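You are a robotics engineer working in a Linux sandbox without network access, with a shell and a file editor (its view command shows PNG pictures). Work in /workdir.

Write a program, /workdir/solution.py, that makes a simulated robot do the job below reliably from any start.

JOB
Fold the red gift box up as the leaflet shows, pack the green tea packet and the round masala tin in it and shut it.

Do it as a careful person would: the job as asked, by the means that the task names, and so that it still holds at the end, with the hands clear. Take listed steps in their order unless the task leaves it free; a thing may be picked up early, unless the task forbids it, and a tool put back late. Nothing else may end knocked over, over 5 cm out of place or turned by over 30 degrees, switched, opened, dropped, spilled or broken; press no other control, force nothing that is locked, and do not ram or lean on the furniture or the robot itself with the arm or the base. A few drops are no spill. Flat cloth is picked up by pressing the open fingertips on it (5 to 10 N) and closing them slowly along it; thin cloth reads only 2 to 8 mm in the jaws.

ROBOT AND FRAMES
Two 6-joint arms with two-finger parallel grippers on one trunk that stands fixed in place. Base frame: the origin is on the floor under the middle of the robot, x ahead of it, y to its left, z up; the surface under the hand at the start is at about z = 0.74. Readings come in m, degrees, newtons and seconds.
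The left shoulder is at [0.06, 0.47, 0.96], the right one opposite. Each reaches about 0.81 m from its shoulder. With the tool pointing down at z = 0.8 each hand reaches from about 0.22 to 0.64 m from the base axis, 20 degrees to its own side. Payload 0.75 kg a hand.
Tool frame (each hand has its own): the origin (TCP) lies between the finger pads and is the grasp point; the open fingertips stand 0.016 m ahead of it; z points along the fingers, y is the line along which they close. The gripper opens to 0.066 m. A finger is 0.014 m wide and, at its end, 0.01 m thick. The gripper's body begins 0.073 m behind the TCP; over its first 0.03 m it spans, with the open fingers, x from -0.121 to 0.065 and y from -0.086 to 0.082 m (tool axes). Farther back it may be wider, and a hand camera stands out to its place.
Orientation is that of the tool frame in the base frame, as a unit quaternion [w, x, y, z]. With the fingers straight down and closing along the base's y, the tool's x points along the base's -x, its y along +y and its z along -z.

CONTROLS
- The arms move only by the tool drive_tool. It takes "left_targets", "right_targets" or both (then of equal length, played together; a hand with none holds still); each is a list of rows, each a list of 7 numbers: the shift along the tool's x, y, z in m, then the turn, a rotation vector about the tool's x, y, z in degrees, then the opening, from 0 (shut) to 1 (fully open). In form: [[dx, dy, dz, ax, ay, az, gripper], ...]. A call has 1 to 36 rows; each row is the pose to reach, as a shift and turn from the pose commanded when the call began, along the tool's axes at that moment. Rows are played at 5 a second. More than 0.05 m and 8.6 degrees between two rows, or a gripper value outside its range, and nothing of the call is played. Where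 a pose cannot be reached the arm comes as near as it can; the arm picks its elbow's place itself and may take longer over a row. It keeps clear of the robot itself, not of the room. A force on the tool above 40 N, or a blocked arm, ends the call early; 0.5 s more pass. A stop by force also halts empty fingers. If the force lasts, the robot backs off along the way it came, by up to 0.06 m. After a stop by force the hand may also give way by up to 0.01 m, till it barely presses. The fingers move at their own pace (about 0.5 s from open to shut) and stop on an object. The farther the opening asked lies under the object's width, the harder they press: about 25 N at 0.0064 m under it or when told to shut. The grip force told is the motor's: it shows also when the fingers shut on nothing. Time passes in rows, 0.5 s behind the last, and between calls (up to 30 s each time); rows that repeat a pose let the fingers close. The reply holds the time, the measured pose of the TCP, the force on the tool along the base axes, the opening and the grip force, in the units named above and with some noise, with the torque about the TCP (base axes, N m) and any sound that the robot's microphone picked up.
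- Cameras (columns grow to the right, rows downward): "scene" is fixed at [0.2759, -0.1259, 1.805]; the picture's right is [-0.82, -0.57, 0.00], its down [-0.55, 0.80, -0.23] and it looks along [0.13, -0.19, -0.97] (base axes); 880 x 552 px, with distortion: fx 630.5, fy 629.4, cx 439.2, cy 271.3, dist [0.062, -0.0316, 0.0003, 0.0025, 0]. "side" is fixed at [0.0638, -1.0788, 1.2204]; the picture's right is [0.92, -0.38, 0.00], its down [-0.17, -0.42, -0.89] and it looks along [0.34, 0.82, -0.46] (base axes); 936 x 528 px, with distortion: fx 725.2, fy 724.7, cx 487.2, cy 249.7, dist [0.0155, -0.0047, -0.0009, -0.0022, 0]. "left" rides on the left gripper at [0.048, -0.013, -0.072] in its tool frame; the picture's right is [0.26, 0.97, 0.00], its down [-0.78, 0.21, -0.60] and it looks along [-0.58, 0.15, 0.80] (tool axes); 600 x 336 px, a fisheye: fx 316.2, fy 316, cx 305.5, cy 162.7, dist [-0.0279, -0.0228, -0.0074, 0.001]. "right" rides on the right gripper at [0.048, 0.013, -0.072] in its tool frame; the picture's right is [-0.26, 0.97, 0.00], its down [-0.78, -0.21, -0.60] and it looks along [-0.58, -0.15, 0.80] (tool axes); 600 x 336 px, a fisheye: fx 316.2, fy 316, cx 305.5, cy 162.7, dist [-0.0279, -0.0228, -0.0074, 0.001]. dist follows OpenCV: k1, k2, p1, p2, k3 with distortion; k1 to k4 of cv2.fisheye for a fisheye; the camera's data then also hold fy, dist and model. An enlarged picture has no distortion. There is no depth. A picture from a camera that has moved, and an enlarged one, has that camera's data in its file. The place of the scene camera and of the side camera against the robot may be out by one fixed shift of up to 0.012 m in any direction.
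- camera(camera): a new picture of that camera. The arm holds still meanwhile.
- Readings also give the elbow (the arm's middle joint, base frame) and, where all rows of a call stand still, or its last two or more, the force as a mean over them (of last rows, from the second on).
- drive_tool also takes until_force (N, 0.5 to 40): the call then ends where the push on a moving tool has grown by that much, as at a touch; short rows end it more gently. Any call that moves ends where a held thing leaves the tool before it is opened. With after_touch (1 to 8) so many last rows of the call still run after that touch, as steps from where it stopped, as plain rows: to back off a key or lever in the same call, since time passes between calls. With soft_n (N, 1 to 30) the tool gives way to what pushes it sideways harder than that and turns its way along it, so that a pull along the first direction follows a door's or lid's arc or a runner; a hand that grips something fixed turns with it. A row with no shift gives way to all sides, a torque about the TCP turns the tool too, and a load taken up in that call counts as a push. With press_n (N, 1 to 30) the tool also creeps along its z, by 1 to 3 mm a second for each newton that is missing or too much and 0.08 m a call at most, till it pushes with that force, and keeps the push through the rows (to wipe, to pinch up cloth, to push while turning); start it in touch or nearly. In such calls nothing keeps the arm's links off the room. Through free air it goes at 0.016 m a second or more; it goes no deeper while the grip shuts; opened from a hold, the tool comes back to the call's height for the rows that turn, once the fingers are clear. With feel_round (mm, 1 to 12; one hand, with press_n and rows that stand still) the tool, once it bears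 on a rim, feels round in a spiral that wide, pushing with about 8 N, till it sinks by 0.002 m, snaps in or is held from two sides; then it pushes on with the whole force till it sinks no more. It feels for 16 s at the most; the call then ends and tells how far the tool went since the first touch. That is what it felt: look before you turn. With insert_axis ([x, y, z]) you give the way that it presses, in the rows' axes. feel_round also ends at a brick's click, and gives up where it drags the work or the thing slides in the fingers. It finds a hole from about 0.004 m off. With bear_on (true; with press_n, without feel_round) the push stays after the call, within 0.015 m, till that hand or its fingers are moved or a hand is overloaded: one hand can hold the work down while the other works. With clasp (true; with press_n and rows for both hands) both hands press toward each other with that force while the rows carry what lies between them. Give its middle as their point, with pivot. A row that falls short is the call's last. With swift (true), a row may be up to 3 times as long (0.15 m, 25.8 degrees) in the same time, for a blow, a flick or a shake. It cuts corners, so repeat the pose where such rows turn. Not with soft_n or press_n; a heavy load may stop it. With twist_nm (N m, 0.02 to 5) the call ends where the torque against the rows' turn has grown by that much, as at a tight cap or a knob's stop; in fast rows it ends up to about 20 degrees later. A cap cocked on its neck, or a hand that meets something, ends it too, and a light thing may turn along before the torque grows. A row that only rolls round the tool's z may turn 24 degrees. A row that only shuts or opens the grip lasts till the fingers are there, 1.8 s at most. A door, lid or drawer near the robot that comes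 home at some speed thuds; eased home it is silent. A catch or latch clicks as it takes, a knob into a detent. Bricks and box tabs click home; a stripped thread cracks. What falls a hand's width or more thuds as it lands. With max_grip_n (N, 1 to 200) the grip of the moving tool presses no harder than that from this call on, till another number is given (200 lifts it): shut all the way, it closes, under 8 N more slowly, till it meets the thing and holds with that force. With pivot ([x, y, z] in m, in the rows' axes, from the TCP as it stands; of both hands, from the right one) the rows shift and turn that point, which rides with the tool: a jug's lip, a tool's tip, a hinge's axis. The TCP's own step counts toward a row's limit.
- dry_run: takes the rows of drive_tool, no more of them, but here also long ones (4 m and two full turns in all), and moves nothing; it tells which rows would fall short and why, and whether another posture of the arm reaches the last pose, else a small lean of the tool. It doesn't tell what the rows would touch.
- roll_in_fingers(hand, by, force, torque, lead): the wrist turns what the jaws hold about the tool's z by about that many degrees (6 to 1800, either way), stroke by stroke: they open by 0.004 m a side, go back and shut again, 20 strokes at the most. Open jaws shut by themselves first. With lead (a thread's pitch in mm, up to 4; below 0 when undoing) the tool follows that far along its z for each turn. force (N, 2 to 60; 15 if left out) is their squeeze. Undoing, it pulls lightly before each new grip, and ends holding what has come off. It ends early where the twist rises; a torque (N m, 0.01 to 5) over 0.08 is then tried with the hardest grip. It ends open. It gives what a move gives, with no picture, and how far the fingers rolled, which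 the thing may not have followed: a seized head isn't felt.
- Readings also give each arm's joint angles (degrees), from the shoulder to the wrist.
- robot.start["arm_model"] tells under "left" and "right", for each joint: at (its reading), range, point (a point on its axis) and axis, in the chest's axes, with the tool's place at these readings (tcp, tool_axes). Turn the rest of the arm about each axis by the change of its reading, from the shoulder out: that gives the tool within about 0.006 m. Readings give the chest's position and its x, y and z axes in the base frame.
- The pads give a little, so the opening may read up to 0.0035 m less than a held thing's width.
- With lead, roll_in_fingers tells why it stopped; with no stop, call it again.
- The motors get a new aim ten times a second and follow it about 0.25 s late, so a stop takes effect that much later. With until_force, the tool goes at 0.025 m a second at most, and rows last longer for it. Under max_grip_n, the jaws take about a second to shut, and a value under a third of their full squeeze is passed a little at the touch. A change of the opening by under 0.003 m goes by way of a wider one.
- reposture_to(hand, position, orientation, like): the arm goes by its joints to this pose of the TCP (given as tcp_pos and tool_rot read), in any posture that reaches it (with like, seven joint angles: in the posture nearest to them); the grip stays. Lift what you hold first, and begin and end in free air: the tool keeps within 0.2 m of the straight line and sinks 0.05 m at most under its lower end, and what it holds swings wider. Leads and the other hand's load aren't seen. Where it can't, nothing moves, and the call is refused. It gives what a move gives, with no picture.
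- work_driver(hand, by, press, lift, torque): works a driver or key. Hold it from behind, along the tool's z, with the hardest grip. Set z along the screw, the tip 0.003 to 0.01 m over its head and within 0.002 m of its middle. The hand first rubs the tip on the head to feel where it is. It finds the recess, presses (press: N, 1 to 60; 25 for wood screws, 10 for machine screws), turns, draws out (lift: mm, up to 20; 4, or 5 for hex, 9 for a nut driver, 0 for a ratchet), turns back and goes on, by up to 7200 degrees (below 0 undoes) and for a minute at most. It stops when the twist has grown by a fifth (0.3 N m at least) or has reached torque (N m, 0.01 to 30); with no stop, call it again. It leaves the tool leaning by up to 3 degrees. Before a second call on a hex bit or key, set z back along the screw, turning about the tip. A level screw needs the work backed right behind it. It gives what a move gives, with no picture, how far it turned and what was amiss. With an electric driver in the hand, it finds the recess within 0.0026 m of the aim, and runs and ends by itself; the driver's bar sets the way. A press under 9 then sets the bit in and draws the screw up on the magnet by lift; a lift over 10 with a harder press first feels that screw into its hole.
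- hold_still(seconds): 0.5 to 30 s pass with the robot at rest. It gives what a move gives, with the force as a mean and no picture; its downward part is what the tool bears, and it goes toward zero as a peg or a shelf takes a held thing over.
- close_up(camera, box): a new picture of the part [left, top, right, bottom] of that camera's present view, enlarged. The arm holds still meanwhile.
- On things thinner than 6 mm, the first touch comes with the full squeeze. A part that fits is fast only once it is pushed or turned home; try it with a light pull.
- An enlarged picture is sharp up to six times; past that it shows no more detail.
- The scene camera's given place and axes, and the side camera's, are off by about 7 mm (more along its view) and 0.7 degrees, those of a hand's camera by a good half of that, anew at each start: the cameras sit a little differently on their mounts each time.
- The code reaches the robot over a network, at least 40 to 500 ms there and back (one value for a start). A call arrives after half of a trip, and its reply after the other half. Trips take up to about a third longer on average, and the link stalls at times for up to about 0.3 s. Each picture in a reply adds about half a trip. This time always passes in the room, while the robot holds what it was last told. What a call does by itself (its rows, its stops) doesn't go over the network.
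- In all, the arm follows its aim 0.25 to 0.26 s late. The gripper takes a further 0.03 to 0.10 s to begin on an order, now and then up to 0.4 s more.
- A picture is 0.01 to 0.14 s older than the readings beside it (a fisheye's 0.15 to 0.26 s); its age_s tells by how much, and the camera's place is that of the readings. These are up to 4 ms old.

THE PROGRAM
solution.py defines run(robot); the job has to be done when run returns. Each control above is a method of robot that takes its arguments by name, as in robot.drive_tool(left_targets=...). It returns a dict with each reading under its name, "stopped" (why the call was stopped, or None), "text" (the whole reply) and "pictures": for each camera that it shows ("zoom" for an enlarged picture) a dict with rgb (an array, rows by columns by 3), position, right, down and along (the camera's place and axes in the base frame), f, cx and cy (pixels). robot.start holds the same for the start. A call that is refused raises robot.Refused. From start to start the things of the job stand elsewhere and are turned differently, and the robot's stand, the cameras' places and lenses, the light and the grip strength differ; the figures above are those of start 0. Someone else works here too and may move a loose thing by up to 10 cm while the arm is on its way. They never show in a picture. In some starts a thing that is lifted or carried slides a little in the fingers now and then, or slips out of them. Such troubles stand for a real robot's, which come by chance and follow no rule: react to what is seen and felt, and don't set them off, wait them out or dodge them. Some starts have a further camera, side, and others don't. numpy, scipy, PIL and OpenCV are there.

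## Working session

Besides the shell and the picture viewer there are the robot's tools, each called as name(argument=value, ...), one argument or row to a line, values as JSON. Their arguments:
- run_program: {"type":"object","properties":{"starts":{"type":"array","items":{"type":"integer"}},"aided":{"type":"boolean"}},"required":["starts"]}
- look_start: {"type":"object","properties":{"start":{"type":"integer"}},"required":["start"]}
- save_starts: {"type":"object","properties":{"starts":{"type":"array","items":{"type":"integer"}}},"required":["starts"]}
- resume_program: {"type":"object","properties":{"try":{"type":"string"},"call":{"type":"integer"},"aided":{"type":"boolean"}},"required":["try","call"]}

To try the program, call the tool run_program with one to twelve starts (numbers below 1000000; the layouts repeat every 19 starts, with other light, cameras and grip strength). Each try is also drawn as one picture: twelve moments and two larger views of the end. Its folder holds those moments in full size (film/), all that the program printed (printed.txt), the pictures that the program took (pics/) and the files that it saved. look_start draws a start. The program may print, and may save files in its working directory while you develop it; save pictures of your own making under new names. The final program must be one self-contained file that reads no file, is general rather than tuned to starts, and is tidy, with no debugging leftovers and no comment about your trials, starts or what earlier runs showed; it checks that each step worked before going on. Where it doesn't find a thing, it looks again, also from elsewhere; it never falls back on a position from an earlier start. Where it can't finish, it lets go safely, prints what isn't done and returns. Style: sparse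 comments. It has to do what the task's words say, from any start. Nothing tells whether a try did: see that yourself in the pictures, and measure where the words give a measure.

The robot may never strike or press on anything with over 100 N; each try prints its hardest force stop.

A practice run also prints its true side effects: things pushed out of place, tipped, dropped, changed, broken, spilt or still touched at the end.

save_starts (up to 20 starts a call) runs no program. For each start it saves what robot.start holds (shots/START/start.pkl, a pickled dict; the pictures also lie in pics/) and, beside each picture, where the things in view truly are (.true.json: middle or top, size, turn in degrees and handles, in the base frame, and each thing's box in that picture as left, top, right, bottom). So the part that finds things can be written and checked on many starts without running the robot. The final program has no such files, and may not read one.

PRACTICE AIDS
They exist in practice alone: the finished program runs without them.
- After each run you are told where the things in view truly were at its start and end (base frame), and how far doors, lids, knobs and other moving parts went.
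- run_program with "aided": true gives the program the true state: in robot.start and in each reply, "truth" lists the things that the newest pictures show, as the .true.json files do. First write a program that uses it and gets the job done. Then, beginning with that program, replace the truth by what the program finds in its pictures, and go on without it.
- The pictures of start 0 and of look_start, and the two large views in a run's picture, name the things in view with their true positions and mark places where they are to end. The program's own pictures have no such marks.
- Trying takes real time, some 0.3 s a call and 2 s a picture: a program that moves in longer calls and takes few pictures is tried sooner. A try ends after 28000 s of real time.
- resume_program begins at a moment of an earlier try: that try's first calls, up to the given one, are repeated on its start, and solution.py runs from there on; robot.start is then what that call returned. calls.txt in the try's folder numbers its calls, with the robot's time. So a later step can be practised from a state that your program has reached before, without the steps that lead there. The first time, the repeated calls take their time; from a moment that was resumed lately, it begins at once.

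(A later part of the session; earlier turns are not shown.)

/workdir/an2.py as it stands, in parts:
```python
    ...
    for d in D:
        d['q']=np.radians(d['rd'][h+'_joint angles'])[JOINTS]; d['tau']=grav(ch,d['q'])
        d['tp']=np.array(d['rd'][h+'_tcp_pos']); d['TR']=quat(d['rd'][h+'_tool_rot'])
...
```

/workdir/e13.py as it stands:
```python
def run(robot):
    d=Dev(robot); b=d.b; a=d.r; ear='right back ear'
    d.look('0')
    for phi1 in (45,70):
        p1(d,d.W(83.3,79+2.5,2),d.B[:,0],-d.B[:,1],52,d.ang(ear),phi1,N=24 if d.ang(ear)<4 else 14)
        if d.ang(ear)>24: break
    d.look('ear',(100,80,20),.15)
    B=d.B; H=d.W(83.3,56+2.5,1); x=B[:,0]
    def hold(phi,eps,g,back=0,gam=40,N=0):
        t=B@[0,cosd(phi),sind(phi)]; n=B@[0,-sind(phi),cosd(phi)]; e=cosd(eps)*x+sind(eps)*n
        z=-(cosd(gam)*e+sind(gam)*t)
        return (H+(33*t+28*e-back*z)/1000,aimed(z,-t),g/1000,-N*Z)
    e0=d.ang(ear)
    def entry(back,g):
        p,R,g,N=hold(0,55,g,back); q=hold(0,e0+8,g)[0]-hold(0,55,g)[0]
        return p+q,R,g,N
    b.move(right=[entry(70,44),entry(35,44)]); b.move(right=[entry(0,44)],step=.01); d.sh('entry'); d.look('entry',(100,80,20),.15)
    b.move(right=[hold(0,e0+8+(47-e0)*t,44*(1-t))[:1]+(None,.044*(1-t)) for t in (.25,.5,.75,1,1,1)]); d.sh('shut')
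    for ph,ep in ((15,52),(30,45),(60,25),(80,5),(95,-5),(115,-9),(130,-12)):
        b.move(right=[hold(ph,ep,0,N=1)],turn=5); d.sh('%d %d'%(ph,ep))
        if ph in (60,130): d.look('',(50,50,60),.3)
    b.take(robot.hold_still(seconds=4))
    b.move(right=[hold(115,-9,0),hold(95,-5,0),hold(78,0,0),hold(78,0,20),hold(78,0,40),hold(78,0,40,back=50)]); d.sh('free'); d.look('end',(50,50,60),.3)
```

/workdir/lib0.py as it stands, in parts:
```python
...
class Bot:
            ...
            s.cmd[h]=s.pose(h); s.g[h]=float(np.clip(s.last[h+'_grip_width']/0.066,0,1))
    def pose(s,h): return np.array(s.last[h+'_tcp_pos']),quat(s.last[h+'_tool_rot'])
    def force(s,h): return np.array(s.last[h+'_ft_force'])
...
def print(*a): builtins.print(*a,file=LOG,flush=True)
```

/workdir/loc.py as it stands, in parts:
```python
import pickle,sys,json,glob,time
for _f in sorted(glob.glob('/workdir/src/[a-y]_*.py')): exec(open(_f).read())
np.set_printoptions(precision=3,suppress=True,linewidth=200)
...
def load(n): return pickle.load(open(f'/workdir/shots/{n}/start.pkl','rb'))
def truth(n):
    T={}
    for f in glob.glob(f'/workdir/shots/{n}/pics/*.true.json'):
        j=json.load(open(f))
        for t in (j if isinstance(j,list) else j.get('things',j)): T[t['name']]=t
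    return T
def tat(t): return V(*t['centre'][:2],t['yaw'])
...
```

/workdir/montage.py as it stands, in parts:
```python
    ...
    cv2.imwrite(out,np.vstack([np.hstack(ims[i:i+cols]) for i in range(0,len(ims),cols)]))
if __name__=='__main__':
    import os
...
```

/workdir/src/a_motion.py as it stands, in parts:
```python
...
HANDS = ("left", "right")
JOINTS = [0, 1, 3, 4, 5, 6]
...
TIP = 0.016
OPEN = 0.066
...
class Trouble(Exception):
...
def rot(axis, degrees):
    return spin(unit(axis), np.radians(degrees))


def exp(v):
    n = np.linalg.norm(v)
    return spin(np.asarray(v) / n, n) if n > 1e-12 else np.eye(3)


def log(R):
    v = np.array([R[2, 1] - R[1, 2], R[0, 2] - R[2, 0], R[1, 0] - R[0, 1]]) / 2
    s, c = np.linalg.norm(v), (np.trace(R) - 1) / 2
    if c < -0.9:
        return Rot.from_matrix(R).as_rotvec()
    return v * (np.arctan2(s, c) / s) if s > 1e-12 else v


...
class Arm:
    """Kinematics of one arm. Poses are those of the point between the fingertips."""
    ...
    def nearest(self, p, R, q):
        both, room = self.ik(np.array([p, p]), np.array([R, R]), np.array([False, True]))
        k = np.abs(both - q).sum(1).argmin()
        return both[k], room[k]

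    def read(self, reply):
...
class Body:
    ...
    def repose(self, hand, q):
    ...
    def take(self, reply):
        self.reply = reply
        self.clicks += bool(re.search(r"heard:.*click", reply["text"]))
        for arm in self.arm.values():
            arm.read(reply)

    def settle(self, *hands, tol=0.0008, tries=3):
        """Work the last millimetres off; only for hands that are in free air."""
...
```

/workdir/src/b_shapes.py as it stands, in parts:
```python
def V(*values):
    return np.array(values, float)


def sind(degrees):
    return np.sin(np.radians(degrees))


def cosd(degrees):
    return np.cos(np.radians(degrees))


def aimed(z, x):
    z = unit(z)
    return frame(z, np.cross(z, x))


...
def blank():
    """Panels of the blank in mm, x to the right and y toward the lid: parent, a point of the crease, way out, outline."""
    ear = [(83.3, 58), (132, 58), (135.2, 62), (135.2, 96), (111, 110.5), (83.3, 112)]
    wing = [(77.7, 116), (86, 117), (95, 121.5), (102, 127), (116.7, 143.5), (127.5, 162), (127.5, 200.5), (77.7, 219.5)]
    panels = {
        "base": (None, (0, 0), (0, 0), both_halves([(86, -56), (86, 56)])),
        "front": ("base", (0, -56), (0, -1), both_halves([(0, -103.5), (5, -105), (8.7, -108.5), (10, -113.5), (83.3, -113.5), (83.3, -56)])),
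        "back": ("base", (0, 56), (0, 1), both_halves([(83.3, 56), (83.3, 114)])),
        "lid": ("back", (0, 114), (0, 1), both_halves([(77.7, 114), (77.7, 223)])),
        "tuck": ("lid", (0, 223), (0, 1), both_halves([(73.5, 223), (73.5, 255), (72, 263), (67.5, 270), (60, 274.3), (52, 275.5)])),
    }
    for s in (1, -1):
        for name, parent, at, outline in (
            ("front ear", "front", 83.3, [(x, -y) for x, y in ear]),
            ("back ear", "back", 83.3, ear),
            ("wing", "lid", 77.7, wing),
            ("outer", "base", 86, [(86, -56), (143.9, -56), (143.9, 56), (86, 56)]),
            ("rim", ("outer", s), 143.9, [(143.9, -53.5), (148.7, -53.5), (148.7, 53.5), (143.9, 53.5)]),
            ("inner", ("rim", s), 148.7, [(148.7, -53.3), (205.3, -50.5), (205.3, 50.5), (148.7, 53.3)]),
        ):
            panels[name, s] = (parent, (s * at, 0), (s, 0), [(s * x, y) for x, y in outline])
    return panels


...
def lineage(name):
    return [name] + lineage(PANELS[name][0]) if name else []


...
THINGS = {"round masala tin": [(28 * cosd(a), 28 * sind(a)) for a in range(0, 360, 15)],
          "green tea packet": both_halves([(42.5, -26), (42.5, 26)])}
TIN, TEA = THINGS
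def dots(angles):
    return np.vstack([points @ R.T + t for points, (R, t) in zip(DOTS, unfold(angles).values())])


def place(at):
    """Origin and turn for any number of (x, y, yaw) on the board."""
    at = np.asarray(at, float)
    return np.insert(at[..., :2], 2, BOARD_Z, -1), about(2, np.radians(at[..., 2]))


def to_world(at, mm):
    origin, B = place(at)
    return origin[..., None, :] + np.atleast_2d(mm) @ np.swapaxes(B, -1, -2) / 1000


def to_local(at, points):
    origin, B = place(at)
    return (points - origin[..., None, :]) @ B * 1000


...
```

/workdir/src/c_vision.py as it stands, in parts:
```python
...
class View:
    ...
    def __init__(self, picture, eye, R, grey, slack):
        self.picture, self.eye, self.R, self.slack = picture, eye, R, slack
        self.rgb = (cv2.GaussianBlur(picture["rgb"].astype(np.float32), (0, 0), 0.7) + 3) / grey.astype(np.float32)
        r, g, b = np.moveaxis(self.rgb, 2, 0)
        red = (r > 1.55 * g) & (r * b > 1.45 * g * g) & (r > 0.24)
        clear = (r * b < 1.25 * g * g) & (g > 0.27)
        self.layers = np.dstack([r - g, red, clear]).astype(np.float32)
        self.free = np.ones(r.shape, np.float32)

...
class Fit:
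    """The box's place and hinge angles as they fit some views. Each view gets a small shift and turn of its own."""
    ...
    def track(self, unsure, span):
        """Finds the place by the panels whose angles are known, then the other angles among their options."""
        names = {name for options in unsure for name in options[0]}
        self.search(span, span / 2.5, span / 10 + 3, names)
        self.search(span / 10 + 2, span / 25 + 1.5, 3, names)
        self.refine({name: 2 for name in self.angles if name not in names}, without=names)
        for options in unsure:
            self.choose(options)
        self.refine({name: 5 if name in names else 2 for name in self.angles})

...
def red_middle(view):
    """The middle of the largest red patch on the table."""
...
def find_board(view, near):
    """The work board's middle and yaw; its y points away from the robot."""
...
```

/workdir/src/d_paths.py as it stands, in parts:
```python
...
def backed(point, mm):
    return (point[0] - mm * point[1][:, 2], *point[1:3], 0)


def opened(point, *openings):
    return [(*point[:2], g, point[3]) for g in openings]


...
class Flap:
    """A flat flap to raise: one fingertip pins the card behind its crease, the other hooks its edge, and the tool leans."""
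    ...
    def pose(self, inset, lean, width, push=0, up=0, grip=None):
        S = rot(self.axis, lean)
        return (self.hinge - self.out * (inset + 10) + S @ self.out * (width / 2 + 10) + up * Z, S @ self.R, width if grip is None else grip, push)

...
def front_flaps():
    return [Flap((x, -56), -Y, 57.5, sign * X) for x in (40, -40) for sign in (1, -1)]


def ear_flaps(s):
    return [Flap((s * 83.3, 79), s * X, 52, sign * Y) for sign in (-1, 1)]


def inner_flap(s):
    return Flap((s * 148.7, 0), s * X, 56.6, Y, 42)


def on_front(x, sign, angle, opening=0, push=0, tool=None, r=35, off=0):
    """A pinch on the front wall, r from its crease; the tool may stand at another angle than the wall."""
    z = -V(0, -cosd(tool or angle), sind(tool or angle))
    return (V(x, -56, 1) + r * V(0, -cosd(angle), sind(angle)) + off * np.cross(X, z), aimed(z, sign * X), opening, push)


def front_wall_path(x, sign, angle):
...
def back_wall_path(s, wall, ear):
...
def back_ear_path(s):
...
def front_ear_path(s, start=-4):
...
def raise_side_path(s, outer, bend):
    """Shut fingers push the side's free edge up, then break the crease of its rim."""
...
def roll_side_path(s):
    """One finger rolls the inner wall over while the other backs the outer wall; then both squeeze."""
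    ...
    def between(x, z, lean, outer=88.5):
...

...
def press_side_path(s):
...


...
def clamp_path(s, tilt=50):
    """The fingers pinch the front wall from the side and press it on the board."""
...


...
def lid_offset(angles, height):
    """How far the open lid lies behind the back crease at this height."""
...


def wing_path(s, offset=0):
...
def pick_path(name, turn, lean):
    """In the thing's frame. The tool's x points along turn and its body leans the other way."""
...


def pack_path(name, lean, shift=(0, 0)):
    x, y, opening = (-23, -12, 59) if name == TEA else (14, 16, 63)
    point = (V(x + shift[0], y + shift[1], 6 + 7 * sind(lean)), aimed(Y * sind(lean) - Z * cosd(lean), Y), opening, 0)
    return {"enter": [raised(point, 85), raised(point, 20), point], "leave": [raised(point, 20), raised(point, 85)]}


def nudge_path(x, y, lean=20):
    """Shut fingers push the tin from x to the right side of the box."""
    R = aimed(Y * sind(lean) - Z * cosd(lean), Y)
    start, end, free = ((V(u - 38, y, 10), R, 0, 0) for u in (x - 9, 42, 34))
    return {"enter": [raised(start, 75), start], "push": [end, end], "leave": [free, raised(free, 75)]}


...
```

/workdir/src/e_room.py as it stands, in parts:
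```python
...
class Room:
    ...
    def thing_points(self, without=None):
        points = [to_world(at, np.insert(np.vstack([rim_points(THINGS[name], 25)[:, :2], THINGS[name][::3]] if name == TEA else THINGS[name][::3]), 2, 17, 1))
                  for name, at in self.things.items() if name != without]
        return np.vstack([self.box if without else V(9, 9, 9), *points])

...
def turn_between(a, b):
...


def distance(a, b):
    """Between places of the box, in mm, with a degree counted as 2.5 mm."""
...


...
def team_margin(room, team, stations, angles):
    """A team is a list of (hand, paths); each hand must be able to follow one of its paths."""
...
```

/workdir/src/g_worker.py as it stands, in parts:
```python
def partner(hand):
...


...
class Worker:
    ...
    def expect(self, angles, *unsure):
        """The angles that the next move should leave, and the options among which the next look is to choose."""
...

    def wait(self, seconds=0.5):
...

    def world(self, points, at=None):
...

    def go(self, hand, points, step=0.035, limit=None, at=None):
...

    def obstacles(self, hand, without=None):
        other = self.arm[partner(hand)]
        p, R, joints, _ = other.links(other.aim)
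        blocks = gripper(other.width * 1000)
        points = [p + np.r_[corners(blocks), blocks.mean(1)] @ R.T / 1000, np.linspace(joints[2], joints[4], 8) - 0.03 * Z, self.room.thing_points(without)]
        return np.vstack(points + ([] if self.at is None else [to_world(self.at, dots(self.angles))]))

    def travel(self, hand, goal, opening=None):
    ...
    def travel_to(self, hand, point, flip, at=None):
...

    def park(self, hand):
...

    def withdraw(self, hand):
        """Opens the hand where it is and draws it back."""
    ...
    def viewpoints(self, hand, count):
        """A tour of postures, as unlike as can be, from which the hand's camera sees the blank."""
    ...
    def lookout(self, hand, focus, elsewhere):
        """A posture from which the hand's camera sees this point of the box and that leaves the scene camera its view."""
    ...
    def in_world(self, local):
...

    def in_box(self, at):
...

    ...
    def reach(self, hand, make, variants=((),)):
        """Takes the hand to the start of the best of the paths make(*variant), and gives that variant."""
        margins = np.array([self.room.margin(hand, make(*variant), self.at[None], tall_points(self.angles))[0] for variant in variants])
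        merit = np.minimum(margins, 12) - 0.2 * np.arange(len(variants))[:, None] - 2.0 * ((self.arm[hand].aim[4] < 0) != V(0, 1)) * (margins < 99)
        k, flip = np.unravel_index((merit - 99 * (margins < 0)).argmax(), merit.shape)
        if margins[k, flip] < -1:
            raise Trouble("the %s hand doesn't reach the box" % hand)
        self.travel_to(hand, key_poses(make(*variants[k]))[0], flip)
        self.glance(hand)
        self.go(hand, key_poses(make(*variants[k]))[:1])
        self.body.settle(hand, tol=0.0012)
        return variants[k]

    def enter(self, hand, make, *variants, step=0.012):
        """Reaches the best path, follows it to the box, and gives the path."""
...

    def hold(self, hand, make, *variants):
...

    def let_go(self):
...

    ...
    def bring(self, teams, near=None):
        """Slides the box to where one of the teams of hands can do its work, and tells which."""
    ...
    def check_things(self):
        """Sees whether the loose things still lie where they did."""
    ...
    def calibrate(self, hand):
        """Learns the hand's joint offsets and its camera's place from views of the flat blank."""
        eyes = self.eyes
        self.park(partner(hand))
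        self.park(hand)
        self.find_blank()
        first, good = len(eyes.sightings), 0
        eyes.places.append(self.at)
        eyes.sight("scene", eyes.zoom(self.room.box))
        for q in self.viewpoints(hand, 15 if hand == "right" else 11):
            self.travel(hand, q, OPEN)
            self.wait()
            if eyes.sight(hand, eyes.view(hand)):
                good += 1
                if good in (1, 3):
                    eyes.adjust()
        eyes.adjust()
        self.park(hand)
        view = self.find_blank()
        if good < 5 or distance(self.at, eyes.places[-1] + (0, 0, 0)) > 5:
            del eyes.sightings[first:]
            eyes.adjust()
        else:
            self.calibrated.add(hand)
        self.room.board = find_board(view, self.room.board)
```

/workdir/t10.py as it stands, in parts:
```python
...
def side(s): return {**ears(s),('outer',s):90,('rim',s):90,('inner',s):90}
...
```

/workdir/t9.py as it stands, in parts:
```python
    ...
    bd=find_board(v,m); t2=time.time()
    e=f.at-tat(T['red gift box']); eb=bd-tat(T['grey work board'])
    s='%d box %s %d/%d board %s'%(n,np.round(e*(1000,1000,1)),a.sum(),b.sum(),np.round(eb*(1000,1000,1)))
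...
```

```bash
cd /workdir; python3 - <<'EOF'
def sub(f,a,b):
    s=open('src/'+f).read(); assert s.count(a)>=1,(f,a); open('src/'+f,'w').write(s.replace(a,b,1))
sub('c_vision.py','        for options in unsure:\n            self.choose','        for options in sorted(unsure, key=lambda options: len(lineage(next(iter(options[0]))))):\n            self.choose')
sub('d_paths.py','''def pack_path(name, lean, shift=(0, 0)):
    x, y, opening = (-23, -12, 59) if name == TEA else (14, 16, 63)
    point = (V(x + shift[0], y + shift[1], 6 + 7 * sind(lean)),''','''LEAN = {TIN: 20, TEA: 12}


def berth(name, s):
    """Where a thing is set down in the box when the tin goes to side s: its middle and yaw."""
    return V(-23 * s, 4, 90) if name == TEA else V(14 * s, 16, 0)


def pack_path(name, middle):
    lean, opening = LEAN[name], 59 if name == TEA else 63
    point = (V(middle[0], middle[1] - 16 * (name == TEA), 6 + 7 * sind(lean)),''')
sub('d_paths.py','''def nudge_path(x, y, lean=20):
    """Shut fingers push the tin from x to the right side of the box."""
    R = aimed(Y * sind(lean) - Z * cosd(lean), Y)
    start, end, free = ((V(u - 38, y, 10), R, 0, 0) for u in (x - 9, 42, 34))''','''def nudge_path(s, x, y):
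    """Shut fingers push the tin from x to side s of the box."""
    R = aimed(Y * sind(LEAN[TIN]) - Z * cosd(LEAN[TIN]), Y)
    start, end, free = ((V(s * (u - 38), y, 10), R, 0, 0) for u in (s * x - 9, 42, 34))''')
sub('e_room.py','self.box if without else V(9, 9, 9)','self.box[::2] if without else V(9, 9, 9)')
sub('g_worker.py','''    def obstacles(self, hand, without=None):''','''    def obstacles(self, hand):''')
sub('g_worker.py','self.room.thing_points(without)]','self.room.thing_points()]')
sub('g_worker.py',' * (margins < 99)','')
sub('g_worker.py','eyes.places[-1] + (0, 0, 0)','eyes.places[-1]')
EOF
cat > src/h_job.py <<'EOF'


WORK = V(0.39, -0.14)


def side_options(s, outers, bends, share):
    return [{("outer", s): outer, ("rim", s): share * bend, ("inner", s): (1 - share) * bend} for outer in outers for bend in bends]


def side_team(s, ears, roll, holder):
    paths = [inner_flap(s).path(), back_ear_path(s), front_ear_path(s)] * ears + [raise_side_path(s, 0, 17), roll_side_path(s)] * roll
    return [("right", [path]) for path in paths] + [("left", [holder(-s)])]


class Job(Worker):
    """Each step tells True if its work is done; else it makes one move toward that and looks at the outcome."""

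    def get_ready(self, hand):
        if hand in self.calibrated:
            return True
        if self.room.board is None:
            view = self.eyes.view("scene", self.eyes.scene)
            self.room.board = find_board(view, red_middle(view))
            for name, arm in self.arm.items():
                self.body.repose(name, arm.aim)
        if hand == "left":
            self.bring([[("right", [flap.path() for flap in front_flaps()])]], (0.38, -0.135, -95))
        self.calibrate(hand)

    def clear_place(self):
        for name in THINGS:
            if name not in self.room.things and not self.carrying:
                self.find_thing(name)
        near = [name for name, at in self.room.things.items() if np.linalg.norm(at[:2] - WORK) < 0.225]
        if not near and not self.carrying:
            return True
        self.set_aside(near[0] if near else None)

    def lift_flap(self, flaps, angle, top, hold=0):
        flap, = self.reach("right", Flap.path, [(flap,) for flap in flaps])
        arm, length, flat = self.arm["right"], flap.length, angle < 4
        inset, lean, push = min(9, (66 - length * cosd(angle)) / 2 + 1), -2.3 if flat else 2, 24 if flat else 14
        self.go("right", [flap.pose(inset, lean, 66, up=8)], 0.02)
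        self.body.settle("right")
        self.go("right", [flap.pose(inset, lean, 66, n, up) for n, up in ((0, 2), (push / 3, 1), (push, 1), (push, 1))], 0.004)
        while flat and lean < 1 and arm.torque @ place(self.at)[1] @ flap.axis > 0.55:
            lean += 0.25
            self.go("right", [flap.pose(inset, lean, 66, push, 1)])
        if flat:
            gap = 66 - length - inset
            inset, width = inset - gap + 1, 67 - gap
        else:
            width = length * cosd(angle) + inset
        self.go("right", [flap.pose(inset, lean, width, push, 1, width - 9)] * 5, limit=8)
        if not flat:
            inset = 1000 * arm.width + 0.5 - length * cosd(angle)

        def edge(a):
            return V(inset + 10 + length * cosd(a), length * sind(a) - 1)

        up, rows = edge(angle) @ (-sind(lean), cosd(lean)), []
        for e in map(edge, np.linspace(angle, top, int((top - angle) / 5) + 2)[1:]):
            lean, width = np.degrees(np.arctan2(e[1], e[0]) - np.arcsin(up / np.linalg.norm(e))), np.sqrt(e @ e - up * up) - 10
            rows.append(flap.pose(inset, lean, width, 0.7 * push, 0, max(width - 10, 0)))
            if lean > flap.lean:
                break
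        self.go("right", rows)
        if hold:
            self.wait(hold)
        free = [flap.pose(inset, lean, *w) for w in ((width, 5), (width / 2 + 33, 5), (66, 5), (66, 0, 5), (66, 0, 10))]
        self.go("right", free + [backed(free[-1], 20), backed(free[-1], 40)], limit=200)

    def raise_front(self):
        angle = self.angle("front")
        if angle > 81:
            return True
        if angle < 26:
            self.bring([[("right", [flap.path() for flap in front_flaps()])]], (0.38, -0.135, -95))
            self.lift_flap(front_flaps(), angle, 48 if angle < 8 else 78)
            self.expect({"front": angle + 18}, between("front", 0, 60))
        else:
            variants = [(x, sign, angle) for x in (40, -40) for sign in (1, -1)]
            self.bring([[("right", [front_wall_path(*variant) for variant in variants])]], (0.35, -0.15, -104))
            path = self.enter("right", front_wall_path, *variants)
            self.expect({"front": 86}, between("front", 0, 100))
            self.go("right", path["shut"] + path["bend"], 0.008)
            self.wait(5)
            self.go("right", path["ease"] + path["leave"], 0.02)
        self.look(focus=(0, -40, 20))

    def raise_back(self):
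        """The back wall has no free edge, so one of its ears is lifted and used as a handle."""
        wall = self.angle("back")
        if wall > 80:
            return True
        ears = {s: self.angle(("back ear", s)) for s in (1, -1)}
        sides = [s for s in ears if ears[s] > 10 and wall < 20] or list(ears)
        teams = [[("right", [back_wall_path(s, wall, max(ears[s], 32 * (wall < 20)))])]
                 + [("right", [flap.path() for flap in ear_flaps(s)])] * bool(wall < 20 and ears[s] < 26) for s in sides]
        s = sides[self.bring(teams, (0.35, -0.15, -104))]
        ear = "back ear", s
        if wall < 20 and ears[s] < 26:
            self.lift_flap(ear_flaps(s), ears[s], 30 if ears[s] < 5 else 70)
            self.expect({ear: ears[s] + 15}, between(ear, 0, 60))
        else:
            path = self.enter("right", back_wall_path, (s, wall, ears[s]))
            self.expect({"back": 85, ear: 0}, between("back", 0, 100, 2), between(ear, -24, 60, 4))
            self.go("right", path["shut"], 0.004)
            self.body.move(turn=5, right=self.world(path["bend"]))
            self.wait(6)
            self.go("right", path["ease"] + path["leave"])
        self.look(focus=(60 * s, 50, 30))

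    def bend(self, s):
        return self.angle(("rim", s)) + self.angle(("inner", s))

    def to_side(self, s, ears=True):
        """Side 1 gets its ears first and is rolled last; the left hand holds the box from the other side."""
        holder = pin_path if self.angle(("outer", -s)) < 10 else clamp_path
        self.bring([side_team(s, ears, s < 0 or not ears, holder)], (0.37, -0.14, -98) if s > 0 else (0.39, -0.14, 85))
        return holder

    def crease_side(self, s):
        bend = self.bend(s)
        if bend > 13:
            return True
        self.let_go()
        self.to_side(s)
        self.lift_flap([inner_flap(s)], bend, 44 if bend < 4 else 70, hold=2)
        self.expect({("rim", s): 4, ("inner", s): 12}, side_options(s, [0], range(0, 49, 3), 0.28))
        self.look(focus=(150 * s, 0, 10))

    def fold_ear(self, wall, s):
        ear = wall + " ear", s
        if self.angle(ear) > 79:
            return True
        self.hold("left", self.to_side(s), (-s,))
        path = self.enter("right", *((back_ear_path, (s,)) if wall == "back" else (front_ear_path, (s, self.angle(ear) - 4))), step=0.015)
        self.expect({ear: 87}, between(wall, 68, 100, 2), between(ear, -9, 111))
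        self.go("right", path.get("shut", []) + path["bend"], 0.008)
        self.wait(5)
        self.go("right", path["ease"] + path["leave"], 0.015)
        self.look(focus=(70 * s, 0, 30))

    def roll_side(self, s):
        outer, bend = self.angle(("outer", s)), self.bend(s)
        if outer > 85 and bend > 165:
            return True
        self.hold("left", self.to_side(s, ears=False), (-s,))
        options = side_options(s, range(0, 101, 8), range(15, 160, 12), 0.5) + side_options(s, (87, 90, 93), [180], 0.5)
        if bend < 55:
            path = self.enter("right", raise_side_path, (s, outer, bend))
            self.body.settle("right")
            self.expect({("outer", s): 51, ("rim", s): 42, ("inner", s): 32}, options)
            self.go("right", path["raise"], 0.006)
            self.wait(2)
            self.go("right", path["ease"], 0.015)
            self.go("right", path["crease"], 0.006)
            self.go("right", path["leave"], 0.012)
        else:
            path, top = self.enter("right", roll_side_path, (s,)), press_side_path(s)
            self.expect({(name, s): 90 for name in ("outer", "rim", "inner", "front ear", "back ear")}, options)
            self.go("right", path["roll"], 0.006)
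            self.go("right", path["squeeze"], limit=22)
            self.go("right", path["leave"] + top["enter"][:1] * 3 + top["enter"][1:], 0.02, 200)
            self.body.settle("right", tol=0.001)
            self.go("right", top["press"], 0.003)
            self.go("right", top["leave"], 0.012)
        self.look(focus=(85 * s, 0, 40))

    def grasps(self, name, leans):
        """Per hand that reaches the thing, its best way to pick it up: (hand, turn, lean, flip), the best first."""
        found = []
        for hand in HANDS:
            ways = [(min(margin, 14) - 0.2 * abs(lean - leans[0]) - 4 * flip + 9 * (hand in self.calibrated), hand, turn, lean, flip)
                    for lean in leans for turn in range(0, 360, 30 if name == TIN else 180)
                    for flip, margin in enumerate(self.room.margin(hand, pick_path(name, turn, lean), self.room.things[name][None], without=name)[0]) if margin > 1]
            found += [max(ways)] if ways else []
        return [way[1:] for way in sorted(found, reverse=True)]

    def has(self, hand, name):
        return abs(1000 * self.arm[hand].width - (54.5 if name == TIN else 50.5)) < 5

    def pick(self, name, hand, turn, lean, flip):
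        path, near = pick_path(name, turn, lean), self.room.things[name]
        self.travel_to(hand, path["enter"][0], flip, near)
        self.wait()
        at, score = find_thing(self.eyes.view(hand), name, near, 42)
        at[2] = near[2] + (at[2] - near[2] + 90) % 180 - 90 if name == TEA else near[2]
        if score < 0.4:
            return self.find_thing(name)
        self.room.things[name] = at
        if distance(at, near) > 20:
            return
        self.go(hand, path["enter"][:2], 0.02, at=at)
        self.body.settle(hand, tol=0.001)
        self.go(hand, path["enter"][2:] * 2, 0.008, at=at)
        self.go(hand, opened(path["enter"][-1], 30, *[0] * 6), limit=16, at=at)
        del self.room.things[name]
        self.carrying[hand] = name, turn, lean
        self.go(hand, [opened(point, 0)[0] for point in path["leave"]], 0.015, at=at)
        self.check_load()

    def check_load(self):
        for hand, (name, _, _) in list(self.carrying.items()):
            if not self.has(hand, name):
                del self.carrying[hand]
                raise Trouble("the %s is not in the hand" % name)

    def set_down(self, hand, path, at=None):
        above, near, end = path["enter"]
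        self.go(hand, opened(above, 0) + opened(near, 0), 0.012, at=at)
        self.body.settle(hand, tol=0.001)
        self.go(hand, opened(end, 0, 0), 0.005, at=at)
        del self.carrying[hand]
        self.go(hand, [end] * 4 + path["leave"], 0.012, 200, at)

    def set_aside(self, name):
        """Lays the thing, or the one in a hand, on a free part of the board from where it can be packed."""
        if not self.carrying:
            grasps = self.grasps(name, (15, 0, 30, 40))
            if not grasps:
                raise Trouble("no hand reaches the %s" % name)
            self.pick(name, *grasps[0])
        for hand, (name, turn, lean) in list(self.carrying.items()):
            grid = np.stack(np.meshgrid(np.arange(-360, 361, 40), np.arange(-150, 151, 37.5), 0), -1).reshape(-1, 3)
            spots = to_world(self.room.board, grid)[:, :2]
            free = cKDTree(np.vstack([self.room.box, self.room.thing_points()])[:, :2]).query(spots)[0]
            spots = np.array([(*spot, yaw) for spot in spots[free > 0.075] for yaw in range(0, 360, 30)])
            path, flip = pick_path(name, turn, lean), int(self.arm[hand].aim[4] < 0)
            later = np.max([self.room.margin(hand, pick_path(name, t, LEAN[name]), spots, without=name).max(-1) for t in (0, 180)], 0)
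            margin = np.minimum(self.room.margin(hand, path, spots, without=name)[:, flip], later)
            if margin.max() < 2:
                raise Trouble("there is no free place for the %s" % name)
            spot = spots[(np.minimum(margin, 10) + 120 * np.minimum(np.linalg.norm(spots[:, :2] - WORK, axis=1), 0.42) - 99 * (margin < 2)).argmax()]
            self.travel_to(hand, path["enter"][0], flip, spot)
            self.check_load()
            self.set_down(hand, path, spot)
            self.room.things[name] = spot
            self.park(hand)
            self.check_things()

    def find_packed(self, name, views, near):
        at, score = max((find_thing(view, name, self.in_world(near), 54, 2) for view in views), key=lambda found: found[1])
        if score > 0.35 and (np.abs(self.in_box(at)[:2]) < (62, 36)).all():
            self.packed[name] = self.in_box(at)
        else:
            self.packed.pop(name, None)

    def pack(self, name):
        if name in self.packed:
            return True
        self.let_go()
        s = -1 if TIN in self.packed and self.packed[TIN][0] < 0 else 1
        middle = berth(name, s)

        def team(hand):
            return [(hand, [path]) for path in [pack_path(name, middle)] + [nudge_path(s, *middle[:2])] * (name == TIN)]

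        if self.carrying and team_margin(self.room, team(*self.carrying), self.at[None], self.angles)[0] < 0:
            return self.set_aside(name)
        if not self.carrying:
            if name not in self.room.things:
                self.find_thing(name)
                if (np.abs(self.in_box(self.room.things[name])[:2]) < (62, 36)).all():
                    self.packed[name] = self.in_box(self.room.things.pop(name))
                    return None
            hands = [grasp[0] for grasp in self.grasps(name, [LEAN[name]])]
            if not hands:
                return self.set_aside(name)
            hand = hands[self.bring([team(hand) for hand in hands])]
            self.park(partner(hand))
            for grasp in self.grasps(name, [LEAN[name]]):
                if grasp[0] == hand:
                    self.pick(name, *grasp)
        for hand in list(self.carrying):
            self.reach(hand, pack_path, [(name, middle)])
            self.check_load()
            at, score = find_thing(self.eyes.view(hand), name, self.in_world(middle), 18, 88)
            slip = (self.in_box(at) - middle)[:2] * (score > 0.4)
            self.set_down(hand, pack_path(name, middle[:2] - slip * (0, 1)))
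            self.find_packed(name, self.look(hand, (0, 0, 0)), middle)

    def make_room(self):
        """Pushes the tin to one side of the box, so that the packet can lie beside it."""
        if TEA in self.packed or TIN not in self.packed or abs(self.packed[TIN][0]) > 35:
            return True
        x, y, _ = self.packed[TIN]
        variant = -1 if x < 0 else 1, x, np.clip(y, -10, 18)
        hand = HANDS[self.bring([[(hand, [nudge_path(*variant)])] for hand in HANDS])]
        self.park(partner(hand))
        path = self.enter(hand, nudge_path, variant)
        self.go(hand, path["push"], 0.004)
        self.go(hand, path["leave"], 0.012)
        self.find_packed(TIN, self.look(hand, (0, 0, 0)), V(40 * variant[0], y, 0))

    def fold_wing(self, s):
        wing = "wing", s
        if self.angle(wing) > 85:
            return True

        def sweep():
            return wing_path(s, lid_offset(self.angles, 112))

        hand = HANDS[self.bring([[(hand, [sweep()]), (partner(hand), [clamp_path(-s)])] for hand in HANDS])]
        self.park(hand)
        self.hold(partner(hand), clamp_path, (-s,))
        path = self.enter(hand, sweep, step=0.015)
        self.expect({wing: 91}, between(wing, -9, 120))
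        self.go(hand, path["bend"], 0.008)
        self.wait(5)
        self.go(hand, path["ease"] + path["leave"], 0.012)
        self.let_go()
        self.look(hand, (40 * s, 40, 100))

    def lid_paths(self, *makes):
        return [[("right", [make(sign, self.angle("back"), self.angle("lid")) for sign in (1, -1)]) for make in makes]]

    def on_lid(self, make):
        return self.enter("right", lambda sign: make(sign, self.angle("back"), self.angle("lid"), self.angle("tuck")), (1,), (-1,))

    def fold_tuck(self):
        if self.angle("tuck") > 38:
            return True
        self.park("left")
        self.bring(self.lid_paths(tuck_path, shut_path), (0.41, -0.14, -88))
        path = self.on_lid(tuck_path)
        self.expect({"tuck": 47}, between("tuck", -6, 90))
        self.go("right", path["shut"] + path["bend"])
        self.wait(4)
        self.go("right", path["ease"] + path["leave"])
        self.look(focus=(0, 30, 110))

    def shut_lid(self):
        if self.angle("back") + self.angle("lid") > 176:
            return True
        self.bring(self.lid_paths(shut_path), (0.41, -0.14, -88))
        path = self.on_lid(shut_path)
        self.expect({"lid": 90, "tuck": 90, "back": 90}, between("lid", -9, 96), between("tuck", 30, 130, 5))
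        self.go("right", path["fold"], 0.005)
        self.body.settle("right", tol=0.0015)
        self.go("right", path["carry"], 0.012)
        self.go("right", path["press"], 0.012)
        self.wait(4)
        self.go("right", path["leave"], 0.01)
        self.look(focus=(0, 0, 50))

    def hands_off(self):
        for hand in sorted(set(HANDS) - set(self.carrying), key=lambda hand: hand in self.holding):
            try:
                self.let_go() if hand in self.holding else self.withdraw(hand)
            except (Trouble, self.robot.Refused):
                self.holding.pop(hand, None)

    def achieve(self, step, *args, moves=7):
        """Repeats a step till its work is done. After trouble the hands let go and the box is looked at anew."""
        lost, reason = False, "it didn't come out right"
        for _ in range(moves):
            try:
                if lost and self.calibrated:
                    self.look("left" if "right" in self.carrying else "right")
                    self.check_load()
                lost = False
                if step(*args):
                    return
            except (Trouble, self.robot.Refused) as trouble:
                lost, reason = True, str(trouble)
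                self.hands_off()
        raise Trouble(reason)

    def steps(self):
        return [
            ("finding the box and the things", self.get_ready, "right"),
            ("clearing a place", self.clear_place),
            ("laying the blank in reach", self.get_ready, "left"),
            ("the front wall", self.raise_front),
            ("the back wall", self.raise_back),
            *[step for s in (1, -1) for step in (("creasing a side", self.crease_side, s), ("a back ear", self.fold_ear, "back", s), ("a front ear", self.fold_ear, "front", s))],
            ("the left side wall", self.roll_side, -1),
            ("the right side wall", self.roll_side, 1),
            ("packing the tin", self.pack, TIN),
            ("making room for the tea", self.make_room),
            ("packing the tea", self.pack, TEA),
            ("the left wing", self.fold_wing, -1),
            ("the right wing", self.fold_wing, 1),
            ("the tuck flap", self.fold_tuck),
            ("shutting the lid", self.shut_lid),
        ]

    def finish(self):
        self.hands_off()
        for move in [lambda: self.set_aside(None)] * bool(self.carrying) + [lambda: self.park("left"), lambda: self.park("right")]:
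            try:
                move()
            except (Trouble, self.robot.Refused) as trouble:
                print("While clearing away:", trouble)

    def work(self, first=0):
        steps = self.steps()
        for k, (_, step, *args) in list(enumerate(steps))[first:]:
            try:
                self.achieve(step, *args)
            except Trouble as trouble:
                print("Stopped: %s. Not done: %s." % (trouble, ", ".join(dict.fromkeys(step[0] for step in steps[k:]))))
                break
        self.finish()
EOF
cat > src/z_dev.py <<'EOF'


import time, pickle, traceback, os
np.set_printoptions(precision=3,suppress=True,linewidth=200)
LOG=open('log.txt','a')
def note(*a): print(*a,file=LOG,flush=True)
TN={'front':'front wall','back':'back wall','lid':'lid','tuck':'tuck flap'}
for _s,_w in ((1,'right'),(-1,'left')):
    for _k,_v in (('front ear','front ear'),('back ear','back ear'),('wing','lid wing'),('outer','outer wall'),('rim','wall top'),('inner','inner wall')): TN[_k,_s]=_w+' '+_v
def short(n): return n[0] if isinstance(n,str) else ''.join(w[0] for w in n[0].split())+'+-'[n[1]<0]
class Spy:
    def __init__(s,robot):
        s._r=robot; s.start=robot.start; s.Refused=robot.Refused; s.n=0; s.T={}; s.clock=0; s.upd(robot.start); s.trace=open('trace.txt','a')
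    def upd(s,r):
        s.clock=r.get('clock',s.clock)
        for t in r.get('truth') or []: s.T[t['name'].replace('red gift box','').strip()]=dict(t,n=s.n)
    def angles(s,since=-1): return {k:s.T[v]['now'] for k,v in TN.items() if v in s.T and s.T[v]['n']>=since}
    def told(s,since=-1): return ' '.join('%s%.0f'%(short(k),a) for k,a in s.angles(since).items() if abs(a)>1.5)
    def __getattr__(s,k):
        f=getattr(s._r,k)
        def g(**a):
            try: r=f(**a)
            except s.Refused as e: note('  REFUSED',s.n,k,str(e)[:150]); raise
            s.n+=1; s.upd(r)
            if r.get('stopped'): note('  STOP',s.n,r['stopped'][:110])
            for m in re.findall(r'heard:.*|.*out of reach.*',r['text']): note('  TEXT',s.n,m[:170])
            if k in('drive_tool','hold_still'):
                h='left' if 'left_targets' in a else 'right'; b=s.T.get('',{})
                print(s.n,'%.0f'%s.clock,h[0] if k=='drive_tool' else '.',len(a.get(h+'_targets',[])),'F',*np.round(r[h+'_ft_force']).astype(int),'w%.1f/%.0f'%(r[h+'_grip_width']*1000,r[h+'_grip_force']),s.told(s.n),*([b['centre'][:2],b['yaw'],'tilt%d'%b['tilt'] if b['tilt'] else ''] if b.get('n')==s.n else []),file=s.trace,flush=True)
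            return r
        return g
    def at(s,n=''): t=s.T[n]; return V(*t['centre'][:2],t['yaw'])
def dump(name,obj): pickle.dump(obj,open(name+'.pkl','wb'))
def pack_view(v): return dict(pic={**v.picture,'rgb':cv2.imencode('.png',v.picture['rgb'])[1]},eye=v.eye,R=v.R,slack=v.slack,free=cv2.imencode('.png',v.free.astype(np.uint8))[1],grey=v.grey)
AID=True; STOP_AFTER=99; MAXFAIL=3
class Halt(BaseException): pass
_holds=Fit.holds; _find=find_thing; DEV=None
def holds(fit,least=60):
    ok=_holds(fit,least); d=DEV
    if d.mode:
        f,n=(c.sum() for c in fit.score()); d.count='%d/%d%s'%(f,n,'' if ok else ' NOHOLD')
        if not ok and not AID: note('  ',d.mode,d.robot.n,d.count)
        return ok or AID
    return ok
Fit.holds=holds
def find_thing(view,name,near,span,height=0):
    at,score=_find(view,name,near,span,height); d=DEV; e=''
    if name in d.robot.T and d.frame:
        t=d.true(name); e=np.round((at-t)*(1000,1000,1),1); e[2]=(e[2]+90)%180-90 if name==TEA else 0
    note('   thing',d.robot.n,name[6:9],span,height,'score %.2f'%score,'err',e)
    if span<100: dump('thing%04d'%d.robot.n+('z' if view.slack[0]>1 else ''),dict(view=pack_view(view),name=name,near=near,span=span,height=height,true=d.true(name) if e!='' is not None and len(e) else None)) if 0 else dump('thing%04d'%d.robot.n+('z' if view.slack[0]>1 else ''),dict(view=pack_view(view),name=name,near=near,span=span,height=height,true=d.true(name) if len(e) else None))
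    return at,score
class Dev(Job):
    mode=None; frame=None; index=0; fails=0
    def true(s,n=''):
        a,b=s.frame; t=s.robot.at(n); return V(*(b[:2]+(rot(Z,b[2]-a[2])@V(*(t-a)[:2],0))[:2]),t[2]+b[2]-a[2])
    def calibrate(s,hand):
        super().calibrate(hand)
        if '' in s.robot.T: s.frame=(s.robot.at(),s.eyes.places[-1].copy())
        note(' calib',hand,len(s.eyes.sightings),s.calibrated,np.degrees(s.arm[hand].offset).round(1),(s.eyes.fix[hand][:3]*1000).round(1))
    def views(s,*a,**k):
        s.since=s.robot.n+2; v=super().views(*a,**k); R=s.robot
        dump('look%04d'%R.n,dict(mode=s.mode,views=[pack_view(x) for x in v],at=s.at,angles=dict(s.angles),unsure=s.unsure,true=s.true() if s.frame else None,tangles=R.angles(),fresh=list(R.angles(s.since)),step=s.index)); return v
    def look(s,*a,**k):
        s.mode='look'
        try: return super().look(*a,**k)
        finally: s.mode=None
    def glance(s,*a):
        s.mode='glance'
        try: return super().glance(*a)
        finally: s.mode=None
    def believe(s,fit):
        R=s.robot
        if s.mode and s.frame:
            t=s.true(); e=np.r_[to_local(t,place(fit.at)[0])[0,:2],turn_between(t[2],fit.at[2])]; fresh=R.angles(s.since)
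            bad={k:fit.angles.get(k,0)-a for k,a in fresh.items() if abs(fit.angles.get(k,0)-a)>3}
            fix=AID and (np.hypot(*e[:2])>3.5 or abs(e[2])>1.5 or any(abs(x)>7 for k,x in bad.items() if k[0] not in('rim','inner')) or any(abs(bad.get(('rim',u),0)+bad.get(('inner',u),0))>9 for u in(1,-1)))
            note('  ',s.mode,R.n,'t%.0f'%R.clock,s.count,'e',*e.round(1),*['%s%+.0f'%(short(k),x) for k,x in bad.items()],'FIXED' if fix else '',('| '+R.told()) if s.mode=='look' else '')
            if fix:
                if np.hypot(*e[:2])>3.5 or abs(e[2])>1.5: fit.at=V(*t[:2],fit.at[2]-e[2])
                fit.angles.update({k:a for k,a in fresh.items() if k in fit.angles or abs(a)>3})
        elif s.mode: note('  ',s.mode,R.n,'t%.0f'%R.clock,s.count,fit.at,*['%s%.0f'%(short(k),a) for k,a in fit.angles.items() if abs(a)>1.5 and s.mode=='look'])
        super().believe(fit)
    def slide(s,hand,handle,flip,way):
        note('  slide',s.robot.n,hand,handle[0].round(),flip,way[0],way[-1]); super().slide(hand,handle,flip,way)
        note('  slid off by',np.round((s.at-way[-1])*(1000,1000,1),1))
    def parts(s): return dict(job=s,body=s.body,eyes=s.eyes,room=s.room,**s.arm)
    def save(s):
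        skip=('robot','body','eyes','room','arm','arms','reply','scene')
        dump('state%04d'%s.robot.n,dict({k:{a:b for a,b in o.__dict__.items() if a not in skip} for k,o in s.parts().items()},n=s.robot.n,T=s.robot.T))
    def achieve(s,step,*args,**k):
        s.index=[i for i,x in enumerate(s.steps()) if x[1]==step and tuple(x[2:])==args][0]
        if s.index>STOP_AFTER: raise Halt
        def logged(*a):
            s.save(); note('STEP',s.index,step.__name__,*a,'call',s.robot.n,'t%.0f'%s.robot.clock)
            try: return step(*a)
            except (Trouble,s.robot.Refused) as e:
                note('  TROUBLE',s.robot.n,e,[f.name for f in traceback.extract_tb(e.__traceback__)][1:6]); s.fails+=1
                if s.fails>MAXFAIL: raise Halt
                raise
        return super().achieve(logged,*args,**k)
def dev_run(robot,states=None):
    global DEV
    robot=Spy(robot)
    if 'pictures' in robot.start and len(robot.start['pictures'])>2: dump('start',robot.start); DEV=d=Dev(robot)
    else:
        f=states if isinstance(states,str) else min(states,key=lambda f:np.abs(pickle.load(open('/workdir/runs/'+f+'.pkl','rb'))['right']['told'][0]-Arm(robot.start,'right').told[0]).sum())
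        S=pickle.load(open('/workdir/runs/'+f+'.pkl','rb')); now=robot.start; robot.start=pickle.load(open('/workdir/runs/'+f.split('/')[0]+'/start.pkl','rb')); dump('start',robot.start)
        DEV=d=Dev(robot)
        for k,o in d.parts().items(): o.__dict__.update(S[k])
        d.fails=0; robot.n=S['n']; robot.T=S['T']; robot.upd(now); d.body.take(now); note('RESUMED',f)
    try: d.work(d.index)
    except Halt: note('HALT')
    except Exception: note(traceback.format_exc())
    note('END',robot.n,'t%.0f'%robot.clock,robot.told())
EOF
python3 - <<'EOF'
s=open('/workdir/src/z_dev.py').read()
a=s.index("    if span<100: dump("); b=s.index("    return at,score\nclass Dev")
s=s[:a]+"    if span<100: dump('thing%04d'%d.robot.n+('z' if view.slack[0]>1 else ''),dict(view=pack_view(view),name=name,near=near,span=span,height=height,true=d.true(name) if len(e) else None))\n"+s[b:]
open('/workdir/src/z_dev.py','w').write(s)
s=open('/workdir/src/c_vision.py').read()
s=s.replace("self.picture, self.eye, self.R, self.slack = picture, eye, R, slack","self.picture, self.eye, self.R, self.grey, self.slack = picture, eye, R, grey, slack")
open('/workdir/src/c_vision.py','w').write(s)
EOF
```

```text
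(no output)
```

```bash
cd /workdir; cat > mock.py <<'EOF'
from loc import *
import traceback
_g={}
for _f in sorted(glob.glob('/workdir/src/[a-y]_*.py')): exec(compile(open(_f).read(),_f,'exec'))
class Fake:
    class Refused(Exception): pass
    def __init__(s,n):
        s.start=load(n); s.r={k:v for k,v in s.start.items() if k!='pictures'}; s.a={h:Arm(s.start,h) for h in HANDS}; s.t=0; s.n=0; s.min={h:0 for h in HANDS}
        s.r.update(text='',stopped=None)
    def put(s,h,p,R,q=None):
        a=s.a[h]; q=a.nearest(p+TIP*R[:,2],R,a.q if q is None else q)[0]; x,y,z,w=Rot.from_matrix(R).as_quat()
        s.r.update({h+'_tcp_pos':p,h+'_tool_rot':[w,x,y,z],h+'_joint angles':np.insert(np.degrees(q*a.sign),2,0)}); a.read(s.r)
    def drive_tool(s,max_grip_n=None,**k):
        for key,rows in k.items():
            h=key.split('_')[0]; p0,R0=s.a[h].told; p0=p0-TIP*R0[:,2]; last=np.zeros(7); assert 1<=len(rows)<=36
            for r in rows:
                r=np.array(r); assert np.linalg.norm(r[:3]-last[:3])<.0501,('step',r,last)
                assert np.degrees(np.linalg.norm(log(exp(np.radians(last[3:6])).T@exp(np.radians(r[3:6])))))<8.6; last=r
                s.put(h,p0+R0@r[:3],R0@exp(np.radians(r[3:6])))
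            s.r[h+'_grip_width']=max(r[6]*OPEN,s.min[h])
        s.t+=len(rows)/5+.8; s.n+=1; return dict(s.r)
    def reposture_to(s,hand,position,orientation,like):
        w,x,y,z=orientation; s.put(hand,np.array(position),Rot.from_quat([x,y,z,w]).as_matrix(),np.radians(like)[JOINTS]*s.a[hand].sign); s.t+=5; s.n+=1; return dict(s.r)
    def hold_still(s,seconds): s.t+=seconds+.3; s.n+=1; return dict(s.r)
    def camera(s,camera): s.t+=.5; s.n+=1; return {'pictures':s.start['pictures']}
def find_thing(view,name,near,span,height=0): return V(*near),.9
Body.settle=lambda s,*a,**k: setattr(s.robot,'t',s.robot.t+1.5)
class Mock(Job):
    def find_blank(s): s.room.box=to_world(s.at,dots({})); return None
    def calibrate(s,hand):
        s.park(partner(hand)); s.park(hand); s.find_blank(); vs=s.viewpoints(hand,15 if hand=='right' else 11); s.out+=' %d views'%len(vs)
        for q in vs: s.travel(hand,q,OPEN)
        s.park(hand); s.calibrated.add(hand)
    def find_thing(s,name): s.room.things[name]=tat(s.T[name])
    def check_things(s): pass
    def glance(s,h): s.robot.t+=2
    def has(s,h,n): return True
    def look(s,hand='right',focus=(0,0,30)):
        q=s.lookout(hand,focus,0); s.out+=' L' if q is not s.arm[hand].aim else ' NOLOOKOUT'; s.travel(hand,q); s.unsure=[]; s.room.box=to_world(s.at,dots(s.angles)); s.robot.t+=3; return [None]
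    def slide(s,hand,handle,flip,way): s.out+=' [%s %s]'%(hand[0],way[-1]); super().slide(hand,handle,flip,way)
    def pick(s,name,*g): s.out+=' pick%s'%(g,); super().pick(name,*g)
    def set_down(s,hand,path,at=None): s.out+=' down%s'%(at,); super().set_down(hand,path,at)
    def achieve(s,step,*args,**k):
        s.out=''; t0,c0=s.robot.t,time.process_time()
        def logged(*a):
            try: return step(*a)
            except Trouble as e: s.out+='\n     TROUBLE %s %s'%(e,[f.name for f in traceback.extract_tb(e.__traceback__)][1:6]); raise
        try: super().achieve(logged,*args,moves=4+2*(step.__name__ in('clear_place',)))
        finally:
            if VERB or 'TROUBLE' in s.out or 'NOLOOK' in s.out: print('  ',step.__name__,*args,'sim %.0f cpu %.0f'%(s.robot.t-t0,time.process_time()-c0),re.sub(' +',' ',s.out),flush=True)
VERB='-v' in sys.argv
if __name__=='__main__':
  for n in map(int,[a for a in sys.argv[1:] if a!='-v']):
    r=Fake(n); j=Mock(r); j.T={**truth(n%19+19*(n<19)),**truth(n)}; j.at=tat(j.T['red gift box']); j.room.board=tat(j.T['grey work board']); c0=time.process_time()
    j.eyes.view=lambda *a,**k: None
    print('LAYOUT',n,flush=True); j.work(); print('  total sim %.0f calls %d cpu %.0f'%(r.t,r.n,time.process_time()-c0),flush=True)
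EOF
export OMP_NUM_THREADS=1; (timeout 560 python3 mock.py -v 16 > v/a.txt 2>&1 & timeout 560 python3 mock.py -v 0 > v/b.txt 2>&1; wait); cat v/a.txt v/b.txt | cut -c1-250
```

```text
LAYOUT 16
   get_ready right sim 77 cpu 5  15 views
   clear_place sim 0 cpu 0 
   get_ready left sim 48 cpu 3  11 views
   raise_front sim 102 cpu 4  L L [r [ 0.39 -0.14 -120. ]] L L
   raise_back sim 97 cpu 4  L L L
   crease_side 1 sim 57 cpu 5  [r [ 0.405 -0.1 -112.5 ]] L L
   fold_ear back 1 sim 51 cpu 3  L
   fold_ear front 1 sim 39 cpu 1  L
   crease_side -1 sim 73 cpu 4  [r [ 0.39 -0.14 -285. ]] L L
   fold_ear back -1 sim 48 cpu 3  L
   fold_ear front -1 sim 39 cpu 1  L
   roll_side -1 sim 77 cpu 1  L L
   roll_side 1 sim 143 cpu 9  L [r [ 0.42 -0.16 -405. ]] L L L
   pack round masala tin sim 92 cpu 8  [r [ 0.36 -0.02 -435. ]] L pick('left', 180, 20, 0) downNone L
   make_room sim 33 cpu 2  L
   pack green tea packet sim 52 cpu 4  pick('left', 180, 12, 0) downNone L
   fold_wing -1 sim 71 cpu 3  L
   fold_wing 1 sim 55 cpu 3  L
   fold_tuck sim 51 cpu 3  [r [ 0.39 -0.16 -450. ]] L L
   shut_lid sim 30 cpu 1  L
  total sim 1240 calls 359 cpu 67
LAYOUT 0
   get_ready right sim 83 cpu 5  15 views
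   clear_place sim 79 cpu 8  pick('right', 330, 15, 0) down[ 0.246 -0.678 240. ] pick('right', 0, 15, 0) down[ 0.642 -0.282 0. ]
   get_ready left sim 50 cpu 3  11 views
   raise_front sim 88 cpu 3  L L L
   raise_back sim 146 cpu 11  [r [ 0.375 -0.2 180. ]] L [r [ 0.3 -0.26 262.5 ]] L L L L
   crease_side 1 sim 62 cpu 6  [r [ 0.405 -0.14 247.5 ]] L L
   fold_ear back 1 sim 51 cpu 3  L
   fold_ear front 1 sim 37 cpu 1  L
   crease_side -1 sim 72 cpu 3  [r [ 0.39 -0.16 75. ]] L L
   fold_ear back -1 sim 48 cpu 2  L
   fold_ear front -1 sim 39 cpu 2  L
   roll_side -1 sim 77 cpu 2  L L
   roll_side 1 sim 140 cpu 12  L [r [ 0.375 -0.18 -45. ]] L L L
   pack round masala tin sim 81 cpu 6  [r [ 0.39 -0.18 -60. ]] L pick('right', 330, 20, 0) downNone L
   make_room sim 25 cpu 0  L
   pack green tea packet sim 13 cpu 1 
 TROUBLE no hand reaches the green tea packet ['pack', 'set_aside'] L
 TROUBLE no hand reaches the green tea packet ['pack', 'set_aside'] L
 TROUBLE no hand reaches the green tea packet ['pack', 'set_aside'] L
 TROUBLE no hand reaches the green tea packet ['pack', 'set_aside']
Stopped: no hand reaches the green tea packet. Not done: packing the tea, the left wing, the right wing, the tuck flap, shutting the lid.
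  total sim 1097 calls 324 cpu 68
```

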